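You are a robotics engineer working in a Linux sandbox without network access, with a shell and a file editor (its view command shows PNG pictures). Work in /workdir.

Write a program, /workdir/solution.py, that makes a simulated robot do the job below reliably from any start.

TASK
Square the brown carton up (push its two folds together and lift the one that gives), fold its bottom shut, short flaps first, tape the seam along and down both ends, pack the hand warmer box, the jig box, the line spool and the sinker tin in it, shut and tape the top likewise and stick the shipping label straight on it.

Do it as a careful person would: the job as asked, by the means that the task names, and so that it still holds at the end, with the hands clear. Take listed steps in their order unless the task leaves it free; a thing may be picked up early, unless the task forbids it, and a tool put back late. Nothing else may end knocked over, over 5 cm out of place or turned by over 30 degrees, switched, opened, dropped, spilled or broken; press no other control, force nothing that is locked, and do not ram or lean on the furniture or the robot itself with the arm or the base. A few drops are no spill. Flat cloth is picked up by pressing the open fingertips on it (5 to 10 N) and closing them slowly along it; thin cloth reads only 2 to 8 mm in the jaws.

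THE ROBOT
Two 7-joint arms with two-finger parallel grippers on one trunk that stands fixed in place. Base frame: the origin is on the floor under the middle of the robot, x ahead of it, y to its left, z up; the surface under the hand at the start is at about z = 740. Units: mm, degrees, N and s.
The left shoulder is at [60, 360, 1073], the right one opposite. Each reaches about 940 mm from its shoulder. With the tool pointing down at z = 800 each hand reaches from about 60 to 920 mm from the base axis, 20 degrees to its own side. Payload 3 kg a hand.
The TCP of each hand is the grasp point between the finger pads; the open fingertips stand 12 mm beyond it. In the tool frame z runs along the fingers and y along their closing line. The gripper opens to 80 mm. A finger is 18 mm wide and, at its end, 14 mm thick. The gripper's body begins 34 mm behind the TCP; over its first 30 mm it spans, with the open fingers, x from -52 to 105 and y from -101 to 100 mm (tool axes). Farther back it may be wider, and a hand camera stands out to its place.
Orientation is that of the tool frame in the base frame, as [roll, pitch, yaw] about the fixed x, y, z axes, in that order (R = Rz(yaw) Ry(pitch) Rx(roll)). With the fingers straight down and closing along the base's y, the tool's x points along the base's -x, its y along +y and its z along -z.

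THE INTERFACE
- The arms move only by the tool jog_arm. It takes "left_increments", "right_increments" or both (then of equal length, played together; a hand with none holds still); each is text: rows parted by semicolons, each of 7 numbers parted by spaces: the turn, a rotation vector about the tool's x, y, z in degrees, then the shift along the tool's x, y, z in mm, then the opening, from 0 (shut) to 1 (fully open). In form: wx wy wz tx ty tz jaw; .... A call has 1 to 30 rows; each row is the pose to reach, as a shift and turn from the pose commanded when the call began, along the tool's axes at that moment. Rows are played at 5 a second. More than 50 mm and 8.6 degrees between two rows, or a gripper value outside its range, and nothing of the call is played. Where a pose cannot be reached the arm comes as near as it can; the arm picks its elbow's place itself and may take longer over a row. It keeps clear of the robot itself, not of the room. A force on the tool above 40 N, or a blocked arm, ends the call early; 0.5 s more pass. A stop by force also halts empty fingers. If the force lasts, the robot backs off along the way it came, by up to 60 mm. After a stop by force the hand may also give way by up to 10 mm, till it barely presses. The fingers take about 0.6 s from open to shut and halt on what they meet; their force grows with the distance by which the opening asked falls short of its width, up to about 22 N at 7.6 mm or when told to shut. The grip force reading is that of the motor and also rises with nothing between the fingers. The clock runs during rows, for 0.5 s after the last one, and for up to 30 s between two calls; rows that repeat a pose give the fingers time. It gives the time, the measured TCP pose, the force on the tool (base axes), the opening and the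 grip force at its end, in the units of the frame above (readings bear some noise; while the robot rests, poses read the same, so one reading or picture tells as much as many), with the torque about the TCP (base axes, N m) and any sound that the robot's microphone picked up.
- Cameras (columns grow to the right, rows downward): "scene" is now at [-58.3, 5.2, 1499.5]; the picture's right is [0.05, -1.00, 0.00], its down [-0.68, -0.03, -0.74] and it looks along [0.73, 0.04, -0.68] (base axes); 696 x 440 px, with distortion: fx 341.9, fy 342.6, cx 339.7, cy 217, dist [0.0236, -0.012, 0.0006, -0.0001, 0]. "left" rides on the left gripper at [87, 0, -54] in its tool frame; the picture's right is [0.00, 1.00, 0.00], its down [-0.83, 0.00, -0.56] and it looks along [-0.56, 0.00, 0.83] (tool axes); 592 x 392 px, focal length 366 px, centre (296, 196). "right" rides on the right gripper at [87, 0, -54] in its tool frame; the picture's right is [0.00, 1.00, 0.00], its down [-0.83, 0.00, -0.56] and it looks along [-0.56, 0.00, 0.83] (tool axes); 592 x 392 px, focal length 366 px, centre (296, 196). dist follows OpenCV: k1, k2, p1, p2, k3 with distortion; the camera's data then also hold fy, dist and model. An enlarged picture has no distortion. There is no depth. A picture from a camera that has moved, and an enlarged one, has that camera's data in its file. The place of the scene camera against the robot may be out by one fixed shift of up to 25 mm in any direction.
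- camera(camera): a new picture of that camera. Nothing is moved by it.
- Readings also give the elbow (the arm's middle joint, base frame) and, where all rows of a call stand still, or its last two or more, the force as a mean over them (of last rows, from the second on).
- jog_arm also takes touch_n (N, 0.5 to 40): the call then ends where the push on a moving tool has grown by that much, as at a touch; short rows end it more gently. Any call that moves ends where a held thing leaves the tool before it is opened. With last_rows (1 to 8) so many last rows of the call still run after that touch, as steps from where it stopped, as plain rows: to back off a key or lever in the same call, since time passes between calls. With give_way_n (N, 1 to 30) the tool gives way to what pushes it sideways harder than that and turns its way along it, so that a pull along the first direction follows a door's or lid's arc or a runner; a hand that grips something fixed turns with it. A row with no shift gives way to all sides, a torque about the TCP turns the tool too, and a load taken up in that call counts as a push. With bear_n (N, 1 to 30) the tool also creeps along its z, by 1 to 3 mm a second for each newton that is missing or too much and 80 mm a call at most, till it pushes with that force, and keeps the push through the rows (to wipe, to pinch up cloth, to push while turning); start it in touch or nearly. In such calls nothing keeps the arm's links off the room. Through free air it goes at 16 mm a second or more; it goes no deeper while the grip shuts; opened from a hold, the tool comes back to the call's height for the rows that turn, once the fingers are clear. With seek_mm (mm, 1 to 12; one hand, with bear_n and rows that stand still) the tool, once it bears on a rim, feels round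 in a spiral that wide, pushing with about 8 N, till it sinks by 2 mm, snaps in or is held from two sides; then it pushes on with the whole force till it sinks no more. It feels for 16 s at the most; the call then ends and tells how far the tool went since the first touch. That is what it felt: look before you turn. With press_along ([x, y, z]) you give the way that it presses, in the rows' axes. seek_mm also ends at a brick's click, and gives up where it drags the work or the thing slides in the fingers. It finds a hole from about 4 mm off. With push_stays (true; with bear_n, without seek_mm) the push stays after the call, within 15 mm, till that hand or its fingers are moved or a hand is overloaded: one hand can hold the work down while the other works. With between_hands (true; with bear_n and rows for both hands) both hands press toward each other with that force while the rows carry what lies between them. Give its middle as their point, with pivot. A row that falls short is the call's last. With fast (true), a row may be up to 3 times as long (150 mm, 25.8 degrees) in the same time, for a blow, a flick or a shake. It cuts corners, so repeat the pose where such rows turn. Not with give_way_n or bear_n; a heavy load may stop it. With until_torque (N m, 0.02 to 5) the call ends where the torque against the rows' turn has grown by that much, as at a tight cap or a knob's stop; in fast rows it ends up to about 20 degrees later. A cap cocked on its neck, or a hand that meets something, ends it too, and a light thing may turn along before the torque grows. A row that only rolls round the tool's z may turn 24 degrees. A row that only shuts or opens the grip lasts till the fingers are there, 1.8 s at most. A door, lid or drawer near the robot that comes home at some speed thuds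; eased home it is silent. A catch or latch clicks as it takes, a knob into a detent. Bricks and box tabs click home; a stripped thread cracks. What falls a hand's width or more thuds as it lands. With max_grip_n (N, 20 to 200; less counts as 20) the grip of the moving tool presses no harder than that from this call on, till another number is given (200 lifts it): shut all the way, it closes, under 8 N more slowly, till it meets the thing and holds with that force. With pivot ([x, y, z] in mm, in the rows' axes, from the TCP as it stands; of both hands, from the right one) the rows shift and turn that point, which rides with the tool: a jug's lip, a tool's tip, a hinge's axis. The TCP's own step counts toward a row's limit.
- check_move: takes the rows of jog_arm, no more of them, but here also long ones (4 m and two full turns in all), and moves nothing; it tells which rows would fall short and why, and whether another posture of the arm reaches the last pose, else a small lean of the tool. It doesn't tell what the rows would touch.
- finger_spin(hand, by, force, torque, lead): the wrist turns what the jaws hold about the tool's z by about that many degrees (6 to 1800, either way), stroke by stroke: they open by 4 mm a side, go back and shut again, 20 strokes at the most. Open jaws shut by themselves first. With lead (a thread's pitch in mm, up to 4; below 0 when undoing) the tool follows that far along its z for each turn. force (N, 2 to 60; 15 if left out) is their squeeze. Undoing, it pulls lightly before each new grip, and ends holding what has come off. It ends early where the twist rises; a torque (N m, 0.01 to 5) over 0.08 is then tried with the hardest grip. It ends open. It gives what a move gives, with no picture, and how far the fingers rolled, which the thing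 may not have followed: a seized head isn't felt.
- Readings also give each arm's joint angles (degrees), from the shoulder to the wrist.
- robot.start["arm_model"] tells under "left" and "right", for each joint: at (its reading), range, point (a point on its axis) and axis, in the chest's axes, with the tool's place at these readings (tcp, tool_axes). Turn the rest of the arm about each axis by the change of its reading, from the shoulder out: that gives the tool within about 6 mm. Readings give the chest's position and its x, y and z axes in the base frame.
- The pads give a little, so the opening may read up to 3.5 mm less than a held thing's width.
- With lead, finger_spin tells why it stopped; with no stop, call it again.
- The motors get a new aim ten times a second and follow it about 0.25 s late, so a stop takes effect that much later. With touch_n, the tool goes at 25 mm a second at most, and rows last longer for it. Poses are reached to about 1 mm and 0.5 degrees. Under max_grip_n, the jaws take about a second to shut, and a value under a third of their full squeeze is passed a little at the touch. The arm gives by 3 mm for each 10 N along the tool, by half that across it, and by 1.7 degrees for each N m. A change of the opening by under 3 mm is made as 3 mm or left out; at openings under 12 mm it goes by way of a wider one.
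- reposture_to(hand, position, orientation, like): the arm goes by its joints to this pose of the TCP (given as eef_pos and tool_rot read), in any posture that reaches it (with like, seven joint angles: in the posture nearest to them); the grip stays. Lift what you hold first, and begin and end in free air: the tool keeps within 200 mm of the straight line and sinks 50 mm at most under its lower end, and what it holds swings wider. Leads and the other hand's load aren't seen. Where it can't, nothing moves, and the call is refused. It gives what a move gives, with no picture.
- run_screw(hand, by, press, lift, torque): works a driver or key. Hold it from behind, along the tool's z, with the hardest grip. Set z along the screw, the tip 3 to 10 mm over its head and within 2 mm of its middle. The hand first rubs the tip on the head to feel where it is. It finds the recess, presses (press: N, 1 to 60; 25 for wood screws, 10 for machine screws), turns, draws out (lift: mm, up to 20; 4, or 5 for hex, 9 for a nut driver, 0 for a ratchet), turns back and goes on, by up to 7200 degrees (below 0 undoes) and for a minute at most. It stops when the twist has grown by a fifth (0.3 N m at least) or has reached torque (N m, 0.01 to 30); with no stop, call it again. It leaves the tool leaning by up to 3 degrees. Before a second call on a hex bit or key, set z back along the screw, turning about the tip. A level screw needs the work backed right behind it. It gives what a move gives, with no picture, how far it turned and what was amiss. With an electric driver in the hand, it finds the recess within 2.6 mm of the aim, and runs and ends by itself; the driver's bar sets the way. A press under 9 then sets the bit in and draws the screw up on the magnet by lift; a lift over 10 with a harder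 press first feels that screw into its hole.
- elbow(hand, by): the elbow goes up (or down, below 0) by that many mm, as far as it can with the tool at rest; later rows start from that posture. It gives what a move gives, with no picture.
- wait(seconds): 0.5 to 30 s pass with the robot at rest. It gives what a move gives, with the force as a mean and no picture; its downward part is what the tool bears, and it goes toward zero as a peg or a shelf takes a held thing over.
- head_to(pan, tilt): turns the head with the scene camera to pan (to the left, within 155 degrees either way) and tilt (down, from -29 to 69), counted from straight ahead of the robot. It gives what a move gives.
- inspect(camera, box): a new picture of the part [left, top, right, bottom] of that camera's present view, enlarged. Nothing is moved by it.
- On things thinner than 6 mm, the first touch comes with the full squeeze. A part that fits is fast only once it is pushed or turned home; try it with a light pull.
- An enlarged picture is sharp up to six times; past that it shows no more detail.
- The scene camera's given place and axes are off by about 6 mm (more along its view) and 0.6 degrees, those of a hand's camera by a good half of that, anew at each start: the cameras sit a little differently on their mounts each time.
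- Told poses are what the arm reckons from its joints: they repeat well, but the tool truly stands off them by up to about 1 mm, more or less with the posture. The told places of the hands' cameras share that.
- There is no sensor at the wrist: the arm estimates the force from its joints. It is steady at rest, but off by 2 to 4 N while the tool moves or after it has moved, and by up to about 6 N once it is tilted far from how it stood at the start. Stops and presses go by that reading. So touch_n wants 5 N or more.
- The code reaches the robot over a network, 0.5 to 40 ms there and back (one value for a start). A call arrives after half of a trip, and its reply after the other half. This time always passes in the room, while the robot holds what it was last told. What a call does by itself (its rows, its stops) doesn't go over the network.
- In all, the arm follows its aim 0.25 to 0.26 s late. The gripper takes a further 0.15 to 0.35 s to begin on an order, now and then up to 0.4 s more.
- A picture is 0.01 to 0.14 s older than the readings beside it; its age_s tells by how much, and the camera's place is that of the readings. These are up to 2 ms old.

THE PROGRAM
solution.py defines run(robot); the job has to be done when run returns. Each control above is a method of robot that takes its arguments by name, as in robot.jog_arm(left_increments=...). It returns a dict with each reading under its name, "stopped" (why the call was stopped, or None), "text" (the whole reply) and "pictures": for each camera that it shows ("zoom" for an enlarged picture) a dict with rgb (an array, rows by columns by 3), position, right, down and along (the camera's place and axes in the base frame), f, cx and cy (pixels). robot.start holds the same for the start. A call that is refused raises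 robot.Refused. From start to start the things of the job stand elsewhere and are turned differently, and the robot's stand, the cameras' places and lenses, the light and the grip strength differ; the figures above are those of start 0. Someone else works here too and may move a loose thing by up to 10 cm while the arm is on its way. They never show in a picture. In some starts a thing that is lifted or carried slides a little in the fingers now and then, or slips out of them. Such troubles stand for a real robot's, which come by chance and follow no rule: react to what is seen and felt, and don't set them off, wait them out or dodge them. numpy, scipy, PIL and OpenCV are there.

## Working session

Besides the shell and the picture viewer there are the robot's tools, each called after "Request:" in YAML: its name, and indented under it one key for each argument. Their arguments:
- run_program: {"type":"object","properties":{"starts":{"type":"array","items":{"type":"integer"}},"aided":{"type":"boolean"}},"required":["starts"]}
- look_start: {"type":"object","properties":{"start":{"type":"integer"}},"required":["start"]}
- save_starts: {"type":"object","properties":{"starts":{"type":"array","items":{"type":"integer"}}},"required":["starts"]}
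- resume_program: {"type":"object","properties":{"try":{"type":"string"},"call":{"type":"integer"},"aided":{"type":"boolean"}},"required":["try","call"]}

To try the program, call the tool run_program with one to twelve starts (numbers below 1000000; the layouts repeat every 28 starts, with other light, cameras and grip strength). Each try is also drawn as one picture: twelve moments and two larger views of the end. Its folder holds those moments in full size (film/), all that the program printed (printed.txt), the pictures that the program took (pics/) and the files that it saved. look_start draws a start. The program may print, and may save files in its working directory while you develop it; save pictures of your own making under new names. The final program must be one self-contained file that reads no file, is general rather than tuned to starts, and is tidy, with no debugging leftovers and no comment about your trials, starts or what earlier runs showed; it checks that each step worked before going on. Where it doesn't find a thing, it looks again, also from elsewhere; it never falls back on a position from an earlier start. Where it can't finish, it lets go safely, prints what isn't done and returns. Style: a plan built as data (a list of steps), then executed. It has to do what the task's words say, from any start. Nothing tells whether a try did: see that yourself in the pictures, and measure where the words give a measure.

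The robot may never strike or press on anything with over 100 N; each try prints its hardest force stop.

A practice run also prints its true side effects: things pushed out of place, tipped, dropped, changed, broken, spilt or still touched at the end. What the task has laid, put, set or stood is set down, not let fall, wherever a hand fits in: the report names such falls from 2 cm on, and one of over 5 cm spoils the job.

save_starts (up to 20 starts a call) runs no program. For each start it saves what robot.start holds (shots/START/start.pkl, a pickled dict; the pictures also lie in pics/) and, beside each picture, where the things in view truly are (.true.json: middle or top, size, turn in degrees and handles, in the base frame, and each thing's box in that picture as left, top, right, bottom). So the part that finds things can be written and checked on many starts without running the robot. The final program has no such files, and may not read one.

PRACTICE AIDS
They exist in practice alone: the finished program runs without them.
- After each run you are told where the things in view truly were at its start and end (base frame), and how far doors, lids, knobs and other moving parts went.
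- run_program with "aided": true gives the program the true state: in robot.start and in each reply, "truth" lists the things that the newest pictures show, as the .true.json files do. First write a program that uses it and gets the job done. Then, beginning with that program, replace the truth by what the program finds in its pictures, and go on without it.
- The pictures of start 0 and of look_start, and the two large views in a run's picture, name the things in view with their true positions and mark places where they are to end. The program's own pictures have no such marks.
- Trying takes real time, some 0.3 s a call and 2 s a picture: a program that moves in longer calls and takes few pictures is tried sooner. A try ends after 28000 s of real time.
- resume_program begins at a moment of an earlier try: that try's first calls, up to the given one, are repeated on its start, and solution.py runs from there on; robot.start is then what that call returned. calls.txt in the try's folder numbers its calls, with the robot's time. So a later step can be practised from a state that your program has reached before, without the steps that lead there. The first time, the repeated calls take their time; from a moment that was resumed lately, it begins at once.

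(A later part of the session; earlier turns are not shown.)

View /workdir/pics/m.png

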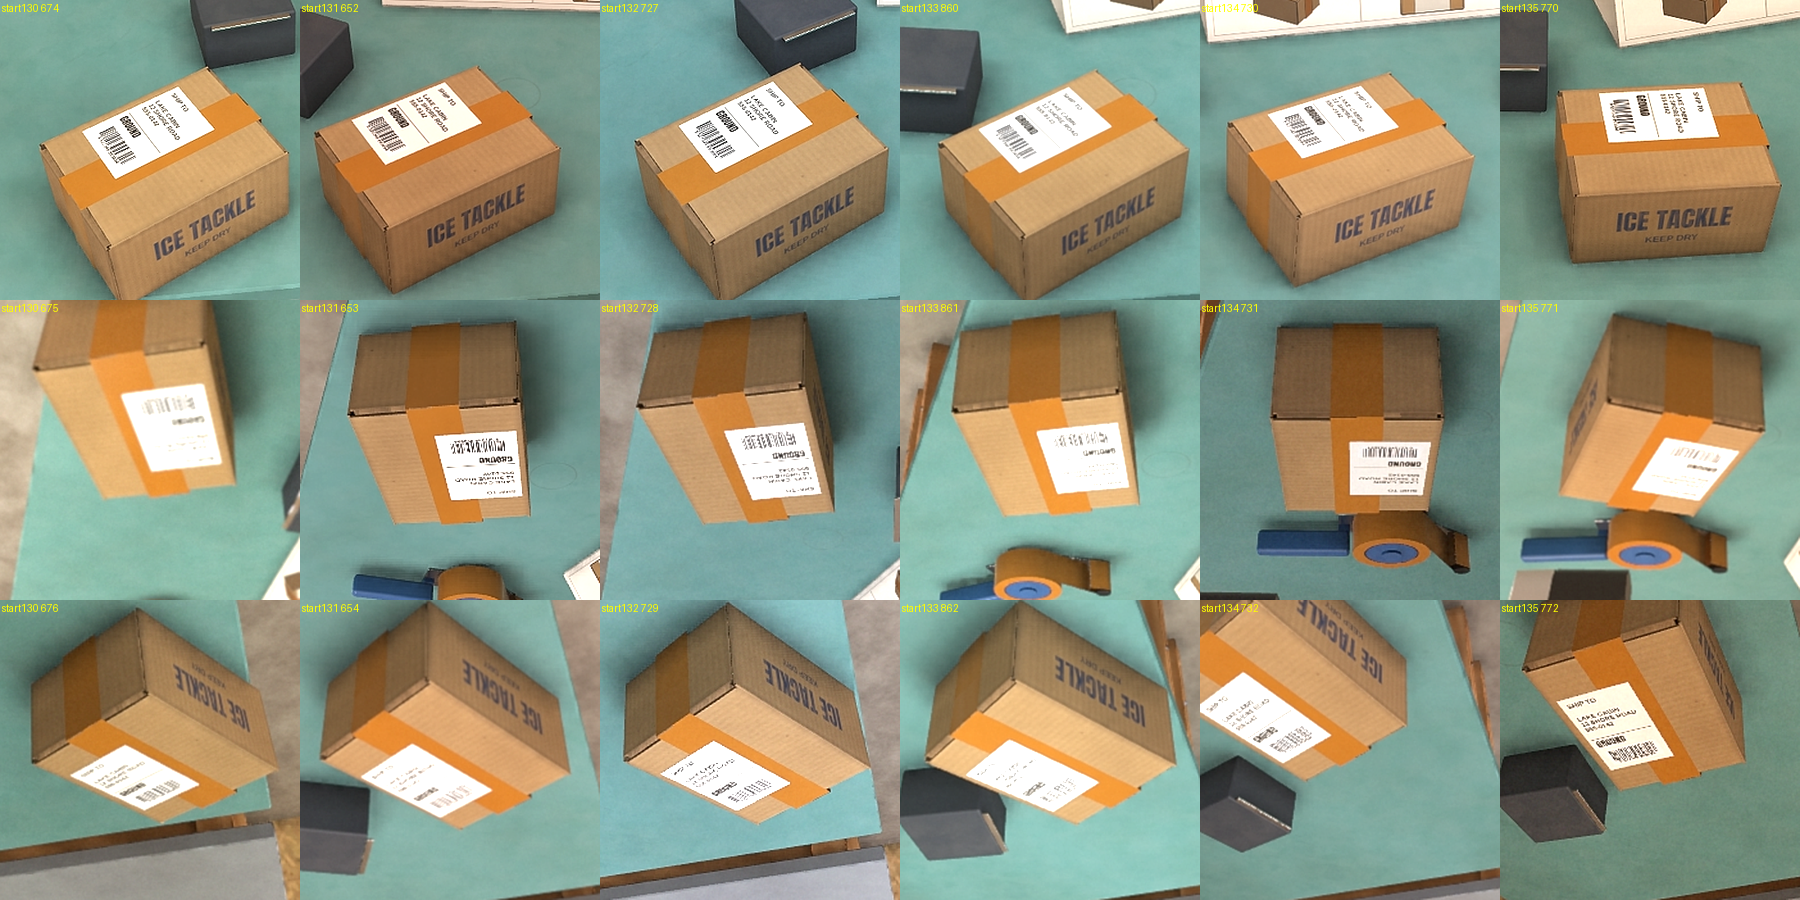

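Request:
run_program:
  starts: [141,142,143,144,146,147,148,149,150,151,152,153]

```text
start 141: the program ran to its end; ended at 1097 s after 643 calls; force stops 0; side effects: hand warmer box was let fall 2 cm into its place; picture: runs/108_start141/film.png
truly, at the start (base frame, mm): brown carton middle [720.0, -202.0, 742.0], turned -100.0 degrees; hand warmer box middle [801.0, 170.0, 757.0], turned 7.0 degrees; brown carton inside top [677.0, -194.0, 818.0], turned -100.0 degrees; jig box middle [557.0, -24.0, 753.0], turned -173.0 degrees; line spool middle [656.0, 239.0, 752.0], turned -60.0 degrees; sinker tin middle [668.0, 32.0, 754.0], turned 74.0 degrees; shipping label middle [840.0, -2.0, 815.0], turned -76.0 degrees; brown carton back bottom flap middle [606.0, -334.0, 751.0], turned to 0.0 degrees (shut 90.0, open 0.0); brown carton right bottom flap middle [606.0, -359.0, 744.0], turned to -0.0 degrees (shut 90.0, open 0.0); brown carton back wall middle [694.0, -350.0, 751.0], turned to 178.0 degrees (shut 90.0, open 0.0); brown carton front bottom flap middle [633.0, -187.0, 742.0], turned to 0.0 degrees (shut 90.0, open 0.0); brown carton left bottom flap middle [641.0, -163.0, 748.0], turned to 0.0 degrees (shut 90.0, open 0.0); brown carton back top flap middle [781.0, -366.0, 751.0], turned to 0.0 degrees (shut 90.0, open 0.0); brown carton left wall middle [725.0, -178.0, 748.0], turned to 2.0 degrees (shut 90.0, open 0.0); label feeder middle [865.0, 4.0, 777.0], turned -76.0 degrees; blue tape gun middle [746.0, -576.0, 769.0], turned 4.0 degrees
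truly, at the end (base frame, mm): brown carton middle [711.0, -188.0, 792.0], turned -81.0 degrees; shipping label middle [664.0, -194.0, 845.0], turned -170.0 degrees; brown carton right top flap middle [645.0, -264.0, 839.0], turned to 90.0 degrees (shut 90.0, open 0.0)
truly, parts that move: brown carton back bottom flap turns from 90 (shut) to 0 (open) degrees: 0 at the start, -3 to 90.3 on the way, 90 at the end; brown carton right bottom flap turns from 90 (shut) to 0 (open) degrees: -0 at the start, -0 to 148.1 on the way, 89.7 at the end; brown carton back wall turns from 90 (shut) to 0 (open) degrees: 178 at the start, 45 to 178 on the way, 90.7 at the end; brown carton front bottom flap turns from 90 (shut) to 0 (open) degrees: 0 at the start, 0 to 90.3 on the way, 90 at the end; brown carton left bottom flap turns from 90 (shut) to 0 (open) degrees: 0 at the start, 0 to 142.9 on the way, 89.7 at the end; brown carton back top flap turns from 90 (shut) to 0 (open) degrees: 0 at the start, -87.4 to 90.3 on the way, 90.1 at the end; brown carton left wall turns from 90 (shut) to 0 (open) degrees: 2 at the start, 2 to 135.1 on the way, 89.3 at the end; brown carton front top flap turns from 90 (shut) to 0 (open) degrees: 0 at the start, -86.6 to 90.3 on the way, 90.3 at the end
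The carton is packed, taped and labelled.

start 142: the program ran to its end; ended at 2151 s after 1498 calls; force stops 0; side effects: hand warmer box was let fall 2 cm into its place; line spool was let fall 2 cm into its place; sinker tin was let fall 2 cm into its place; picture: runs/108_start142/film.png
truly, at the start (base frame, mm): brown carton middle [700.0, -175.0, 742.0], turned -90.0 degrees; hand warmer box middle [741.0, 0.0, 757.0], turned -15.0 degrees; brown carton inside top [655.0, -175.0, 818.0], turned -90.0 degrees; jig box middle [578.0, -2.0, 753.0], turned -20.0 degrees; line spool middle [732.0, 141.0, 752.0], turned 130.0 degrees; sinker tin middle [624.0, 101.0, 754.0], turned -124.0 degrees; shipping label middle [880.0, 47.0, 815.0], turned -60.0 degrees; brown carton back bottom flap middle [611.0, -325.0, 751.0], turned to 0.0 degrees (shut 90.0, open 0.0); brown carton right bottom flap middle [615.0, -350.0, 744.0], turned to -0.0 degrees (shut 90.0, open 0.0); brown carton front bottom flap middle [611.0, -175.0, 742.0], turned to 0.0 degrees (shut 90.0, open 0.0); brown carton back wall middle [700.0, -325.0, 751.0], turned to 178.0 degrees (shut 90.0, open 0.0); brown carton left bottom flap middle [615.0, -150.0, 748.0], turned to 0.0 degrees (shut 90.0, open 0.0); brown carton left wall middle [700.0, -150.0, 748.0], turned to 2.0 degrees (shut 90.0, open 0.0); brown carton back top flap middle [789.0, -325.0, 751.0], turned to 0.0 degrees (shut 90.0, open 0.0); brown carton front top flap middle [789.0, -175.0, 742.0], turned to 0.0 degrees (shut 90.0, open 0.0); brown carton left top flap middle [785.0, -150.0, 748.0], turned to 0.0 degrees (shut 90.0, open 0.0)
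truly, at the end (base frame, mm): brown carton middle [690.0, -29.0, 792.0], turned -61.0 degrees; hand warmer box middle [607.0, -9.0, 764.0], turned 49.0 degrees; brown carton inside top [623.0, -67.0, 748.0], turned -61.0 degrees; jig box middle [634.0, -126.0, 760.0], turned -132.0 degrees; line spool middle [576.0, -78.0, 758.0], turned 176.0 degrees; sinker tin middle [669.0, -50.0, 759.0], turned 111.0 degrees; shipping label middle [880.0, 47.0, 815.0], turned -60.0 degrees
truly, parts that move: brown carton back bottom flap turns from 90 (shut) to 0 (open) degrees: 0 at the start, -3 to 90.3 on the way, 90 at the end; brown carton right bottom flap turns from 90 (shut) to 0 (open) degrees: -0 at the start, -0 to 142.7 on the way, 89.7 at the end; brown carton front bottom flap turns from 90 (shut) to 0 (open) degrees: 0 at the start, 0 to 90.3 on the way, 90 at the end; brown carton back wall turns from 90 (shut) to 0 (open) degrees: 178 at the start, 45 to 178 on the way, 90.4 at the end; brown carton left bottom flap turns from 90 (shut) to 0 (open) degrees: 0 at the start, 0 to 140.2 on the way, 89.7 at the end; brown carton left wall turns from 90 (shut) to 0 (open) degrees: 2 at the start, 2 to 135.1 on the way, 89.6 at the end; brown carton back top flap turns from 90 (shut) to 0 (open) degrees: 0 at the start, -86.7 to 90 on the way, 53 at the end; brown carton front top flap turns from 90 (shut) to 0 (open) degrees: 0 at the start, -85.2 to 89.5 on the way, 52.6 at the end
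tape the bottom: stopped (right hand): the held thing left the tool; the commanded pose is now the measured one
tape the top: a hand ran into something
tape the top: the tape gun lies where the hand can't get at it
tape the top: the tape gun can't be taken
tape the top: the tape gun can't be taken
tape the top: the tape gun can't be taken
tape the top: the tape gun can't be taken
tape the top: the tape gun can't be taken
tape the top: the tape gun can't be taken
Not done: tape the top; stick the label on; put the tape gun back

start 143: the program ran to its end; ended at 1087 s after 624 calls; force stops 0; side effects: hand warmer box was let fall 2 cm into its place; sinker tin was let fall 3 cm into its place; picture: runs/108_start143/film.png
truly, at the start (base frame, mm): brown carton middle [680.0, -193.0, 742.0], turned -91.0 degrees; hand warmer box middle [614.0, -12.0, 757.0], turned -22.0 degrees; brown carton inside top [635.0, -192.0, 818.0], turned -91.0 degrees; jig box middle [824.0, 158.0, 753.0], turned -8.0 degrees; line spool middle [620.0, 108.0, 752.0], turned -127.0 degrees; sinker tin middle [563.0, 214.0, 754.0], turned -3.0 degrees; shipping label middle [887.0, 15.0, 815.0], turned -76.0 degrees; brown carton back bottom flap middle [589.0, -341.0, 751.0], turned to 0.0 degrees (shut 90.0, open 0.0); brown carton left bottom flap middle [595.0, -166.0, 748.0], turned to 0.0 degrees (shut 90.0, open 0.0); brown carton front bottom flap middle [591.0, -191.0, 742.0], turned to 0.0 degrees (shut 90.0, open 0.0); label feeder middle [912.0, 21.0, 777.0], turned -76.0 degrees; brown carton right bottom flap middle [592.0, -366.0, 744.0], turned to -0.0 degrees (shut 90.0, open 0.0); brown carton back wall middle [678.0, -343.0, 751.0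], turned to 178.0 degrees (shut 90.0, open 0.0); brown carton left wall middle [680.0, -167.0, 748.0], turned to 2.0 degrees (shut 90.0, open 0.0); brown carton back top flap middle [766.0, -344.0, 751.0], turned to 0.0 degrees (shut 90.0, open 0.0); brown carton left top flap middle [765.0, -169.0, 748.0], turned to 0.0 degrees (shut 90.0, open 0.0)
truly, at the end (base frame, mm): brown carton middle [718.0, -154.0, 792.0], turned -62.0 degrees; shipping label middle [676.0, -174.0, 845.0], turned -152.0 degrees
truly, parts that move: brown carton back bottom flap turns from 90 (shut) to 0 (open) degrees: 0 at the start, -3 to 90.3 on the way, 90 at the end; brown carton left bottom flap turns from 90 (shut) to 0 (open) degrees: 0 at the start, 0 to 141.1 on the way, 89.7 at the end; brown carton front bottom flap turns from 90 (shut) to 0 (open) degrees: 0 at the start, 0 to 90.3 on the way, 90 at the end; brown carton right bottom flap turns from 90 (shut) to 0 (open) degrees: -0 at the start, -0 to 144.3 on the way, 89.7 at the end; brown carton back wall turns from 90 (shut) to 0 (open) degrees: 178 at the start, 45 to 178 on the way, 90.4 at the end; brown carton left wall turns from 90 (shut) to 0 (open) degrees: 2 at the start, 2 to 135.1 on the way, 89.6 at the end; brown carton back top flap turns from 90 (shut) to 0 (open) degrees: 0 at the start, -86.7 to 90.3 on the way, 90 at the end; brown carton left top flap turns from 90 (shut) to 0 (open) degrees: 0 at the start, -80.1 to 138.6 on the way, 89.9 at the end
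The carton is packed, taped and labelled.

start 144: the program ran to its end; ended at 1951 s after 1140 calls; force stops 0; side effects: sinker tin was let fall 3 cm into its place; picture: runs/108_start144/film.png
truly, at the start (base frame, mm): hand warmer box middle [580.0, 122.0, 757.0], turned 11.0 degrees; brown carton inside top [655.0, -225.0, 818.0], turned -90.0 degrees; jig box middle [649.0, -49.0, 753.0], turned -124.0 degrees; line spool middle [784.0, 137.0, 752.0], turned 129.0 degrees; sinker tin middle [675.0, 191.0, 754.0], turned 10.0 degrees; shipping label middle [839.0, -30.0, 815.0], turned -77.0 degrees; brown carton back bottom flap middle [611.0, -375.0, 751.0], turned to 0.0 degrees (shut 90.0, open 0.0); brown carton right bottom flap middle [615.0, -400.0, 744.0], turned to -0.0 degrees (shut 90.0, open 0.0); brown carton back wall middle [700.0, -375.0, 751.0], turned to 178.0 degrees (shut 90.0, open 0.0); brown carton front bottom flap middle [611.0, -225.0, 742.0], turned to 0.0 degrees (shut 90.0, open 0.0); brown carton left bottom flap middle [615.0, -200.0, 748.0], turned to 0.0 degrees (shut 90.0, open 0.0); brown carton left wall middle [700.0, -200.0, 748.0], turned to 2.0 degrees (shut 90.0, open 0.0); brown carton back top flap middle [789.0, -375.0, 751.0], turned to 0.0 degrees (shut 90.0, open 0.0); brown carton left top flap middle [785.0, -200.0, 748.0], turned to 0.0 degrees (shut 90.0, open 0.0); brown carton front top flap middle [789.0, -225.0, 742.0], turned to 0.0 degrees (shut 90.0, open 0.0); blue tape gun middle [808.0, -571.0, 769.0], turned 33.0 degrees
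truly, at the end (base frame, mm): brown carton middle [709.0, 145.0, 792.0], turned -111.0 degrees; shipping label middle [669.0, 165.0, 845.0], turned 159.0 degrees; brown carton back top flap middle [600.0, 185.0, 843.0], turned to 89.9 degrees (shut 90.0, open 0.0); brown carton left top flap middle [659.0, 231.0, 839.0], turned to 89.9 degrees (shut 90.0, open 0.0)
truly, parts that move: brown carton back bottom flap turns from 90 (shut) to 0 (open) degrees: 0 at the start, -2.9 to 90.3 on the way, 90 at the end; brown carton right bottom flap turns from 90 (shut) to 0 (open) degrees: -0 at the start, -0 to 142.6 on the way, 89.7 at the end; brown carton back wall turns from 90 (shut) to 0 (open) degrees: 178 at the start, 45 to 178 on the way, 90.5 at the end; brown carton front bottom flap turns from 90 (shut) to 0 (open) degrees: 0 at the start, 0 to 90.3 on the way, 90 at the end; brown carton left bottom flap turns from 90 (shut) to 0 (open) degrees: 0 at the start, 0 to 142.6 on the way, 89.7 at the end; brown carton left wall turns from 90 (shut) to 0 (open) degrees: 2 at the start, 2 to 135.1 on the way, 89.5 at the end; brown carton back top flap turns from 90 (shut) to 0 (open) degrees: 0 at the start, -87.4 to 90.3 on the way, 89.9 at the end; brown carton left top flap turns from 90 (shut) to 0 (open) degrees: 0 at the start, -80.2 to 137.1 on the way, 89.9 at the end
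pack the line spool: the fingers missed the line spool
pack the line spool: the line spool can't be taken
pack the line spool: the line spool can't be taken
pack the line spool: the fingers missed the line spool
pack the sinker tin: stopped in row 4 (left hand): the held thing left the tool; the commanded pose is now the measured one
tape the top: stopped in row 4 (right hand): the held thing left the tool; the commanded pose is now the measured one
The carton is packed, taped and labelled.

start 146: the program ran to its end; ended at 1079 s after 626 calls; force stops 0; side effects: hand warmer box was let fall 3 cm into its place; jig box was let fall 2 cm into its place; line spool was let fall 2 cm into its place; sinker tin was let fall 2 cm into its place; picture: runs/108_start146/film.png
truly, at the start (base frame, mm): brown carton middle [700.0, -125.0, 742.0], turned -90.0 degrees; hand warmer box middle [706.0, 147.0, 757.0], turned -56.0 degrees; brown carton inside top [655.0, -125.0, 818.0], turned -90.0 degrees; jig box middle [606.0, 281.0, 753.0], turned 141.0 degrees; line spool middle [577.0, 178.0, 752.0], turned -171.0 degrees; sinker tin middle [710.0, 272.0, 754.0], turned -8.0 degrees; shipping label middle [851.0, 89.0, 815.0], turned -100.0 degrees; brown carton front bottom flap middle [611.0, -125.0, 742.0], turned to 0.0 degrees (shut 90.0, open 0.0); brown carton left bottom flap middle [615.0, -100.0, 748.0], turned to 0.0 degrees (shut 90.0, open 0.0); brown carton back bottom flap middle [611.0, -275.0, 751.0], turned to 0.0 degrees (shut 90.0, open 0.0); brown carton left wall middle [700.0, -100.0, 748.0], turned to 2.0 degrees (shut 90.0, open 0.0); brown carton back wall middle [700.0, -275.0, 751.0], turned to 178.0 degrees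 (shut 90.0, open 0.0); brown carton left top flap middle [785.0, -100.0, 748.0], turned to 0.0 degrees (shut 90.0, open 0.0); brown carton front top flap middle [789.0, -125.0, 742.0], turned to 0.0 degrees (shut 90.0, open 0.0); brown carton back top flap middle [789.0, -275.0, 751.0], turned to 0.0 degrees (shut 90.0, open 0.0); blue tape gun middle [749.0, -461.0, 769.0], turned 6.0 degrees
truly, at the end (base frame, mm): brown carton middle [704.0, -22.0, 792.0], turned -62.0 degrees; shipping label middle [662.0, -40.0, 845.0], turned -152.0 degrees
truly, parts that move: brown carton front bottom flap turns from 90 (shut) to 0 (open) degrees: 0 at the start, 0 to 90.3 on the way, 90 at the end; brown carton left bottom flap turns from 90 (shut) to 0 (open) degrees: 0 at the start, 0 to 142.6 on the way, 89.7 at the end; brown carton back bottom flap turns from 90 (shut) to 0 (open) degrees: 0 at the start, -2.9 to 90.3 on the way, 90 at the end; brown carton left wall turns from 90 (shut) to 0 (open) degrees: 2 at the start, 2 to 135.1 on the way, 89.7 at the end; brown carton back wall turns from 90 (shut) to 0 (open) degrees: 178 at the start, 45 to 178 on the way, 90.3 at the end; brown carton left top flap turns from 90 (shut) to 0 (open) degrees: 0 at the start, -80.9 to 138.6 on the way, 89.9 at the end; brown carton front top flap turns from 90 (shut) to 0 (open) degrees: 0 at the start, -85 to 90.3 on the way, 90.2 at the end; brown carton back top flap turns from 90 (shut) to 0 (open) degrees: 0 at the start, -86.9 to 90.3 on the way, 90.1 at the end
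The carton is packed, taped and labelled.

start 147: the program ran to its end; ended at 1070 s after 609 calls; force stops 0; side effects: hand warmer box was let fall 3 cm into its place; jig box was let fall 2 cm into its place; line spool was let fall 3 cm into its place; picture: runs/108_start147/film.png
truly, at the start (base frame, mm): brown carton middle [700.0, -175.0, 742.0], turned -90.0 degrees; hand warmer box middle [740.0, -1.0, 757.0], turned -17.0 degrees; brown carton inside top [655.0, -175.0, 818.0], turned -90.0 degrees; jig box middle [606.0, 30.0, 753.0], turned -114.0 degrees; line spool middle [702.0, 122.0, 752.0], turned -131.0 degrees; sinker tin middle [656.0, 227.0, 754.0], turned 165.0 degrees; shipping label middle [845.0, 104.0, 815.0], turned -96.0 degrees; brown carton back bottom flap middle [611.0, -325.0, 751.0], turned to 0.0 degrees (shut 90.0, open 0.0); brown carton front bottom flap middle [611.0, -175.0, 742.0], turned to 0.0 degrees (shut 90.0, open 0.0); brown carton left bottom flap middle [615.0, -150.0, 748.0], turned to 0.0 degrees (shut 90.0, open 0.0); brown carton right bottom flap middle [615.0, -350.0, 744.0], turned to -0.0 degrees (shut 90.0, open 0.0); brown carton back wall middle [700.0, -325.0, 751.0], turned to 178.0 degrees (shut 90.0, open 0.0); brown carton left wall middle [700.0, -150.0, 748.0], turned to 2.0 degrees (shut 90.0, open 0.0); brown carton back top flap middle [789.0, -325.0, 751.0], turned to 0.0 degrees (shut 90.0, open 0.0); brown carton left top flap middle [785.0, -150.0, 748.0], turned to 0.0 degrees (shut 90.0, open 0.0); brown carton front top flap middle [789.0, -175.0, 742.0], turned to 0.0 degrees (shut 90.0, open 0.0)
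truly, at the end (base frame, mm): brown carton middle [707.0, -19.0, 792.0], turned -61.0 degrees; shipping label middle [665.0, -38.0, 845.0], turned -150.0 degrees
truly, parts that move: brown carton back bottom flap turns from 90 (shut) to 0 (open) degrees: 0 at the start, -2.9 to 90.3 on the way, 90 at the end; brown carton front bottom flap turns from 90 (shut) to 0 (open) degrees: 0 at the start, 0 to 90.3 on the way, 90 at the end; brown carton left bottom flap turns from 90 (shut) to 0 (open) degrees: 0 at the start, 0 to 138.7 on the way, 89.7 at the end; brown carton right bottom flap turns from 90 (shut) to 0 (open) degrees: -0 at the start, -0 to 140 on the way, 89.7 at the end; brown carton back wall turns from 90 (shut) to 0 (open) degrees: 178 at the start, 45 to 178 on the way, 90.2 at the end; brown carton left wall turns from 90 (shut) to 0 (open) degrees: 2 at the start, 2 to 135.1 on the way, 89.8 at the end; brown carton back top flap turns from 90 (shut) to 0 (open) degrees: 0 at the start, -87.3 to 90.3 on the way, 90.1 at the end; brown carton left top flap turns from 90 (shut) to 0 (open) degrees: 0 at the start, -80 to 138.6 on the way, 90 at the end
The carton is packed, taped and labelled.

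start 148: the program ran to its end; ended at 1188 s after 692 calls; force stops 0; side effects: sinker tin was let fall 3 cm into its place; picture: runs/108_start148/film.png
truly, at the start (base frame, mm): brown carton middle [650.0, -275.0, 742.0], turned -90.0 degrees; hand warmer box middle [679.0, -59.0, 757.0], turned 100.0 degrees; brown carton inside top [605.0, -275.0, 818.0], turned -90.0 degrees; jig box middle [522.0, -41.0, 753.0], turned -115.0 degrees; line spool middle [749.0, 35.0, 752.0], turned -80.0 degrees; sinker tin middle [522.0, 67.0, 754.0], turned -108.0 degrees; shipping label middle [796.0, -90.0, 815.0], turned -93.0 degrees; brown carton back bottom flap middle [561.0, -425.0, 751.0], turned to 0.0 degrees (shut 90.0, open 0.0); brown carton front bottom flap middle [561.0, -275.0, 742.0], turned to 0.0 degrees (shut 90.0, open 0.0); brown carton back wall middle [650.0, -425.0, 751.0], turned to 178.0 degrees (shut 90.0, open 0.0); brown carton left bottom flap middle [565.0, -250.0, 748.0], turned to 0.0 degrees (shut 90.0, open 0.0); brown carton left wall middle [650.0, -250.0, 748.0], turned to 2.0 degrees (shut 90.0, open 0.0); brown carton back top flap middle [739.0, -425.0, 751.0], turned to 0.0 degrees (shut 90.0, open 0.0); brown carton front top flap middle [739.0, -275.0, 742.0], turned to 0.0 degrees (shut 90.0, open 0.0); brown carton left top flap middle [735.0, -250.0, 748.0], turned to 0.0 degrees (shut 90.0, open 0.0); blue tape gun middle [663.0, -638.0, 769.0], turned 6.0 degrees
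truly, at the end (base frame, mm): brown carton middle [673.0, 52.0, 792.0], turned -111.0 degrees; shipping label middle [628.0, 69.0, 845.0], turned 158.0 degrees
truly, parts that move: brown carton back bottom flap turns from 90 (shut) to 0 (open) degrees: 0 at the start, -2.9 to 90.3 on the way, 90 at the end; brown carton front bottom flap turns from 90 (shut) to 0 (open) degrees: 0 at the start, 0 to 90.3 on the way, 90 at the end; brown carton back wall turns from 90 (shut) to 0 (open) degrees: 178 at the start, 45 to 178 on the way, 90.4 at the end; brown carton left bottom flap turns from 90 (shut) to 0 (open) degrees: 0 at the start, 0 to 140.4 on the way, 89.7 at the end; brown carton left wall turns from 90 (shut) to 0 (open) degrees: 2 at the start, 2 to 135.1 on the way, 89.6 at the end; brown carton back top flap turns from 90 (shut) to 0 (open) degrees: 0 at the start, -87.8 to 90.3 on the way, 90 at the end; brown carton front top flap turns from 90 (shut) to 0 (open) degrees: 0 at the start, -85.4 to 90.3 on the way, 90.2 at the end; brown carton left top flap turns from 90 (shut) to 0 (open) degrees: 0 at the start, -80.5 to 138.5 on the way, 89.9 at the end
The carton is packed, taped and labelled.

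start 149: the program ran to its end; ended at 1036 s after 600 calls; force stops 0; side effects: hand warmer box was let fall 2 cm into its place; line spool was let fall 3 cm into its place; picture: runs/108_start149/film.png
truly, at the start (base frame, mm): brown carton middle [650.0, -175.0, 742.0], turned -90.0 degrees; hand warmer box middle [673.0, 60.0, 757.0], turned -105.0 degrees; brown carton inside top [605.0, -175.0, 818.0], turned -90.0 degrees; jig box middle [550.0, 235.0, 753.0], turned 85.0 degrees; line spool middle [563.0, 113.0, 752.0], turned 64.0 degrees; sinker tin middle [751.0, 188.0, 754.0], turned -66.0 degrees; shipping label middle [809.0, 31.0, 815.0], turned -112.0 degrees; brown carton back bottom flap middle [561.0, -325.0, 751.0], turned to 0.0 degrees (shut 90.0, open 0.0); brown carton front bottom flap middle [561.0, -175.0, 742.0], turned to 0.0 degrees (shut 90.0, open 0.0); brown carton left bottom flap middle [565.0, -150.0, 748.0], turned to 0.0 degrees (shut 90.0, open 0.0); brown carton right bottom flap middle [565.0, -350.0, 744.0], turned to -0.0 degrees (shut 90.0, open 0.0); brown carton back wall middle [650.0, -325.0, 751.0], turned to 178.0 degrees (shut 90.0, open 0.0); brown carton left wall middle [650.0, -150.0, 748.0], turned to 2.0 degrees (shut 90.0, open 0.0); label feeder middle [833.0, 22.0, 777.0], turned -112.0 degrees; brown carton back top flap middle [739.0, -325.0, 751.0], turned to 0.0 degrees (shut 90.0, open 0.0); brown carton left top flap middle [735.0, -150.0, 748.0], turned to 0.0 degrees (shut 90.0, open 0.0)
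truly, at the end (base frame, mm): brown carton middle [660.0, -26.0, 792.0], turned -63.0 degrees; shipping label middle [620.0, -41.0, 845.0], turned -154.0 degrees
truly, parts that move: brown carton back bottom flap turns from 90 (shut) to 0 (open) degrees: 0 at the start, -2.9 to 90.3 on the way, 90 at the end; brown carton front bottom flap turns from 90 (shut) to 0 (open) degrees: 0 at the start, 0 to 90.3 on the way, 90 at the end; brown carton left bottom flap turns from 90 (shut) to 0 (open) degrees: 0 at the start, 0 to 139.4 on the way, 89.7 at the end; brown carton right bottom flap turns from 90 (shut) to 0 (open) degrees: -0 at the start, -0 to 140.8 on the way, 89.7 at the end; brown carton back wall turns from 90 (shut) to 0 (open) degrees: 178 at the start, 45 to 178 on the way, 90.4 at the end; brown carton left wall turns from 90 (shut) to 0 (open) degrees: 2 at the start, 2 to 135.1 on the way, 89.6 at the end; brown carton back top flap turns from 90 (shut) to 0 (open) degrees: 0 at the start, -86.9 to 90.3 on the way, 90.1 at the end; brown carton left top flap turns from 90 (shut) to 0 (open) degrees: 0 at the start, -79.5 to 138.6 on the way, 90 at the end
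The carton is packed, taped and labelled.

start 150: the program ran to its end; ended at 1306 s after 777 calls; force stops 1, the hardest at 40 N; side effects: hand warmer box was let fall 2 cm into its place; line spool was let fall 2 cm into its place; picture: runs/108_start150/film.png
truly, at the start (base frame, mm): brown carton middle [650.0, -125.0, 742.0], turned -90.0 degrees; hand warmer box middle [586.0, 55.0, 757.0], turned -170.0 degrees; brown carton inside top [605.0, -125.0, 818.0], turned -90.0 degrees; jig box middle [756.0, 296.0, 753.0], turned 80.0 degrees; line spool middle [704.0, 166.0, 752.0], turned 14.0 degrees; sinker tin middle [532.0, 143.0, 754.0], turned 32.0 degrees; shipping label middle [792.0, 116.0, 815.0], turned -82.0 degrees; brown carton back bottom flap middle [561.0, -275.0, 751.0], turned to 0.0 degrees (shut 90.0, open 0.0); brown carton front bottom flap middle [561.0, -125.0, 742.0], turned to 0.0 degrees (shut 90.0, open 0.0); brown carton left bottom flap middle [565.0, -100.0, 748.0], turned to 0.0 degrees (shut 90.0, open 0.0); brown carton back wall middle [650.0, -275.0, 751.0], turned to 178.0 degrees (shut 90.0, open 0.0); brown carton left wall middle [650.0, -100.0, 748.0], turned to 2.0 degrees (shut 90.0, open 0.0); brown carton back top flap middle [739.0, -275.0, 751.0], turned to 0.0 degrees (shut 90.0, open 0.0); brown carton left top flap middle [735.0, -100.0, 748.0], turned to 0.0 degrees (shut 90.0, open 0.0); brown carton front top flap middle [739.0, -125.0, 742.0], turned to 0.0 degrees (shut 90.0, open 0.0); label feeder middle [818.0, 120.0, 777.0], turned -82.0 degrees
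truly, at the end (base frame, mm): brown carton middle [657.0, -64.0, 792.0], turned -80.0 degrees; shipping label middle [612.0, -75.0, 845.0], turned -171.0 degrees
truly, parts that move: brown carton back bottom flap turns from 90 (shut) to 0 (open) degrees: 0 at the start, -2.9 to 90.3 on the way, 90 at the end; brown carton front bottom flap turns from 90 (shut) to 0 (open) degrees: 0 at the start, 0 to 90.3 on the way, 90 at the end; brown carton left bottom flap turns from 90 (shut) to 0 (open) degrees: 0 at the start, 0 to 141.6 on the way, 89.7 at the end; brown carton back wall turns from 90 (shut) to 0 (open) degrees: 178 at the start, 45 to 178 on the way, 90.3 at the end; brown carton left wall turns from 90 (shut) to 0 (open) degrees: 2 at the start, 2 to 135.1 on the way, 89.7 at the end; brown carton back top flap turns from 90 (shut) to 0 (open) degrees: 0 at the start, -88 to 90.3 on the way, 90 at the end; brown carton left top flap turns from 90 (shut) to 0 (open) degrees: 0 at the start, -80.8 to 138.1 on the way, 89.9 at the end; brown carton front top flap turns from 90 (shut) to 0 (open) degrees: 0 at the start, -85.3 to 90.3 on the way, 90.2 at the end
square the carton up: stopped in row 4 (left hand): the held thing left the tool; the commanded pose is now the measured one
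square the carton up: the fingers missed the line spool
square the carton up: stopped in row 3 (left hand): the force on the tool passed its limit at 40 N 
tape the bottom: stopped (right hand): the held thing left the tool; the commanded pose is now the measured one
tape the top: stopped in row 5 (right hand): the held thing left the tool; the commanded pose is now the measured one
The carton is packed, taped and labelled.

start 151: the program ran to its end; ended at 1165 s after 679 calls; force stops 0; side effects: sinker tin was let fall 3 cm into its place; picture: runs/108_start151/film.png
truly, at the start (base frame, mm): brown carton middle [700.0, -275.0, 742.0], turned -90.0 degrees; hand warmer box middle [611.0, 72.0, 757.0], turned 1.0 degrees; brown carton inside top [655.0, -275.0, 818.0], turned -90.0 degrees; jig box middle [726.0, -76.0, 753.0], turned 175.0 degrees; line spool middle [584.0, -88.0, 752.0], turned 121.0 degrees; sinker tin middle [700.0, 13.0, 754.0], turned -162.0 degrees; shipping label middle [831.0, 5.0, 815.0], turned -95.0 degrees; brown carton left bottom flap middle [615.0, -250.0, 748.0], turned to 0.0 degrees (shut 90.0, open 0.0); brown carton front bottom flap middle [611.0, -275.0, 742.0], turned to 0.0 degrees (shut 90.0, open 0.0); brown carton back bottom flap middle [611.0, -425.0, 751.0], turned to 0.0 degrees (shut 90.0, open 0.0); brown carton right bottom flap middle [615.0, -450.0, 744.0], turned to -0.0 degrees (shut 90.0, open 0.0); brown carton left wall middle [700.0, -250.0, 748.0], turned to 2.0 degrees (shut 90.0, open 0.0); brown carton back wall middle [700.0, -425.0, 751.0], turned to 178.0 degrees (shut 90.0, open 0.0)
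truly, at the end (base frame, mm): brown carton middle [694.0, -157.0, 792.0], turned -91.0 degrees; shipping label middle [646.0, -156.0, 845.0], turned 179.0 degrees
truly, parts that move: brown carton left bottom flap turns from 90 (shut) to 0 (open) degrees: 0 at the start, 0 to 144.7 on the way, 89.7 at the end; brown carton front bottom flap turns from 90 (shut) to 0 (open) degrees: 0 at the start, 0 to 90.3 on the way, 90 at the end; brown carton back bottom flap turns from 90 (shut) to 0 (open) degrees: 0 at the start, -2.9 to 90.3 on the way, 90 at the end; brown carton right bottom flap turns from 90 (shut) to 0 (open) degrees: -0 at the start, -0 to 144 on the way, 89.7 at the end; brown carton left wall turns from 90 (shut) to 0 (open) degrees: 2 at the start, 2 to 135.1 on the way, 89.3 at the end; brown carton back wall turns from 90 (shut) to 0 (open) degrees: 178 at the start, 45 to 178 on the way, 90.7 at the end; brown carton left top flap turns from 90 (shut) to 0 (open) degrees: 0 at the start, -80.3 to 138.2 on the way, 89.9 at the end; brown carton front top flap turns from 90 (shut) to 0 (open) degrees: 0 at the start, -84.4 to 90.3 on the way, 90.2 at the end
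The carton is packed, taped and labelled.

start 152: the program ran to its end; ended at 1084 s after 622 calls; force stops 0; side effects: hand warmer box was let fall 2 cm into its place; jig box was let fall 2 cm into its place; line spool was let fall 3 cm into its place; picture: runs/108_start152/film.png
truly, at the start (base frame, mm): hand warmer box middle [683.0, 18.0, 757.0], turned -171.0 degrees; brown carton inside top [655.0, -175.0, 818.0], turned -90.0 degrees; jig box middle [566.0, -10.0, 753.0], turned -88.0 degrees; line spool middle [615.0, 132.0, 752.0], turned 141.0 degrees; sinker tin middle [811.0, 192.0, 754.0], turned 108.0 degrees; shipping label middle [871.0, 37.0, 815.0], turned -123.0 degrees; brown carton back bottom flap middle [611.0, -325.0, 751.0], turned to 0.0 degrees (shut 90.0, open 0.0); brown carton right bottom flap middle [615.0, -350.0, 744.0], turned to -0.0 degrees (shut 90.0, open 0.0); brown carton back wall middle [700.0, -325.0, 751.0], turned to 178.0 degrees (shut 90.0, open 0.0); brown carton front bottom flap middle [611.0, -175.0, 742.0], turned to 0.0 degrees (shut 90.0, open 0.0); brown carton left bottom flap middle [615.0, -150.0, 748.0], turned to 0.0 degrees (shut 90.0, open 0.0); brown carton left wall middle [700.0, -150.0, 748.0], turned to 2.0 degrees (shut 90.0, open 0.0); brown carton back top flap middle [789.0, -325.0, 751.0], turned to 0.0 degrees (shut 90.0, open 0.0)
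truly, at the end (base frame, mm): brown carton middle [695.0, -17.0, 792.0], turned -61.0 degrees; shipping label middle [652.0, -35.0, 845.0], turned -151.0 degrees
truly, parts that move: brown carton back bottom flap turns from 90 (shut) to 0 (open) degrees: 0 at the start, -2.9 to 90.3 on the way, 90 at the end; brown carton right bottom flap turns from 90 (shut) to 0 (open) degrees: -0 at the start, -0 to 142.1 on the way, 89.7 at the end; brown carton back wall turns from 90 (shut) to 0 (open) degrees: 178 at the start, 45 to 178 on the way, 90.4 at the end; brown carton front bottom flap turns from 90 (shut) to 0 (open) degrees: 0 at the start, 0 to 90.3 on the way, 90 at the end; brown carton left bottom flap turns from 90 (shut) to 0 (open) degrees: 0 at the start, 0 to 145.5 on the way, 89.7 at the end; brown carton left wall turns from 90 (shut) to 0 (open) degrees: 2 at the start, 2 to 135.1 on the way, 89.6 at the end; brown carton back top flap turns from 90 (shut) to 0 (open) degrees: 0 at the start, -87.5 to 90.3 on the way, 90.1 at the end; brown carton left top flap turns from 90 (shut) to 0 (open) degrees: 0 at the start, -80.7 to 138.6 on the way, 90 at the end
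The carton is packed, taped and labelled.

start 153: the program ran to its end; ended at 1014 s after 579 calls; force stops 0; side effects: none; picture: runs/108_start153/film.png
truly, at the start (base frame, mm): brown carton middle [700.0, -125.0, 742.0], turned -90.0 degrees; hand warmer box middle [728.0, 46.0, 757.0], turned -140.0 degrees; brown carton inside top [655.0, -125.0, 818.0], turned -90.0 degrees; jig box middle [605.0, 95.0, 753.0], turned -9.0 degrees; line spool middle [735.0, 255.0, 752.0], turned 15.0 degrees; sinker tin middle [602.0, 243.0, 754.0], turned 167.0 degrees; shipping label middle [833.0, 136.0, 815.0], turned -96.0 degrees; brown carton back bottom flap middle [611.0, -275.0, 751.0], turned to 0.0 degrees (shut 90.0, open 0.0); brown carton front bottom flap middle [611.0, -125.0, 742.0], turned to 0.0 degrees (shut 90.0, open 0.0); brown carton left bottom flap middle [615.0, -100.0, 748.0], turned to 0.0 degrees (shut 90.0, open 0.0); brown carton right bottom flap middle [615.0, -300.0, 744.0], turned to -0.0 degrees (shut 90.0, open 0.0); brown carton back wall middle [700.0, -275.0, 751.0], turned to 178.0 degrees (shut 90.0, open 0.0); brown carton left wall middle [700.0, -100.0, 748.0], turned to 2.0 degrees (shut 90.0, open 0.0); brown carton back top flap middle [789.0, -275.0, 751.0], turned to 0.0 degrees (shut 90.0, open 0.0); brown carton left top flap middle [785.0, -100.0, 748.0], turned to 0.0 degrees (shut 90.0, open 0.0); brown carton front top flap middle [789.0, -125.0, 742.0], turned to 0.0 degrees (shut 90.0, open 0.0)
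truly, at the end (base frame, mm): brown carton middle [708.0, -20.0, 792.0], turned -61.0 degrees; shipping label middle [666.0, -42.0, 845.0], turned -151.0 degrees
truly, parts that move: brown carton back bottom flap turns from 90 (shut) to 0 (open) degrees: 0 at the start, -2.9 to 90.3 on the way, 90 at the end; brown carton front bottom flap turns from 90 (shut) to 0 (open) degrees: 0 at the start, 0 to 90.3 on the way, 90 at the end; brown carton left bottom flap turns from 90 (shut) to 0 (open) degrees: 0 at the start, 0 to 141.6 on the way, 89.7 at the end; brown carton right bottom flap turns from 90 (shut) to 0 (open) degrees: -0 at the start, -0 to 141.7 on the way, 89.7 at the end; brown carton back wall turns from 90 (shut) to 0 (open) degrees: 178 at the start, 45 to 178 on the way, 90.5 at the end; brown carton left wall turns from 90 (shut) to 0 (open) degrees: 2 at the start, 2 to 135.1 on the way, 89.5 at the end; brown carton back top flap turns from 90 (shut) to 0 (open) degrees: 0 at the start, -87.1 to 90.3 on the way, 90.1 at the end; brown carton left top flap turns from 90 (shut) to 0 (open) degrees: 0 at the start, -80.6 to 138.6 on the way, 90 at the end
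The carton is packed, taped and labelled.
```

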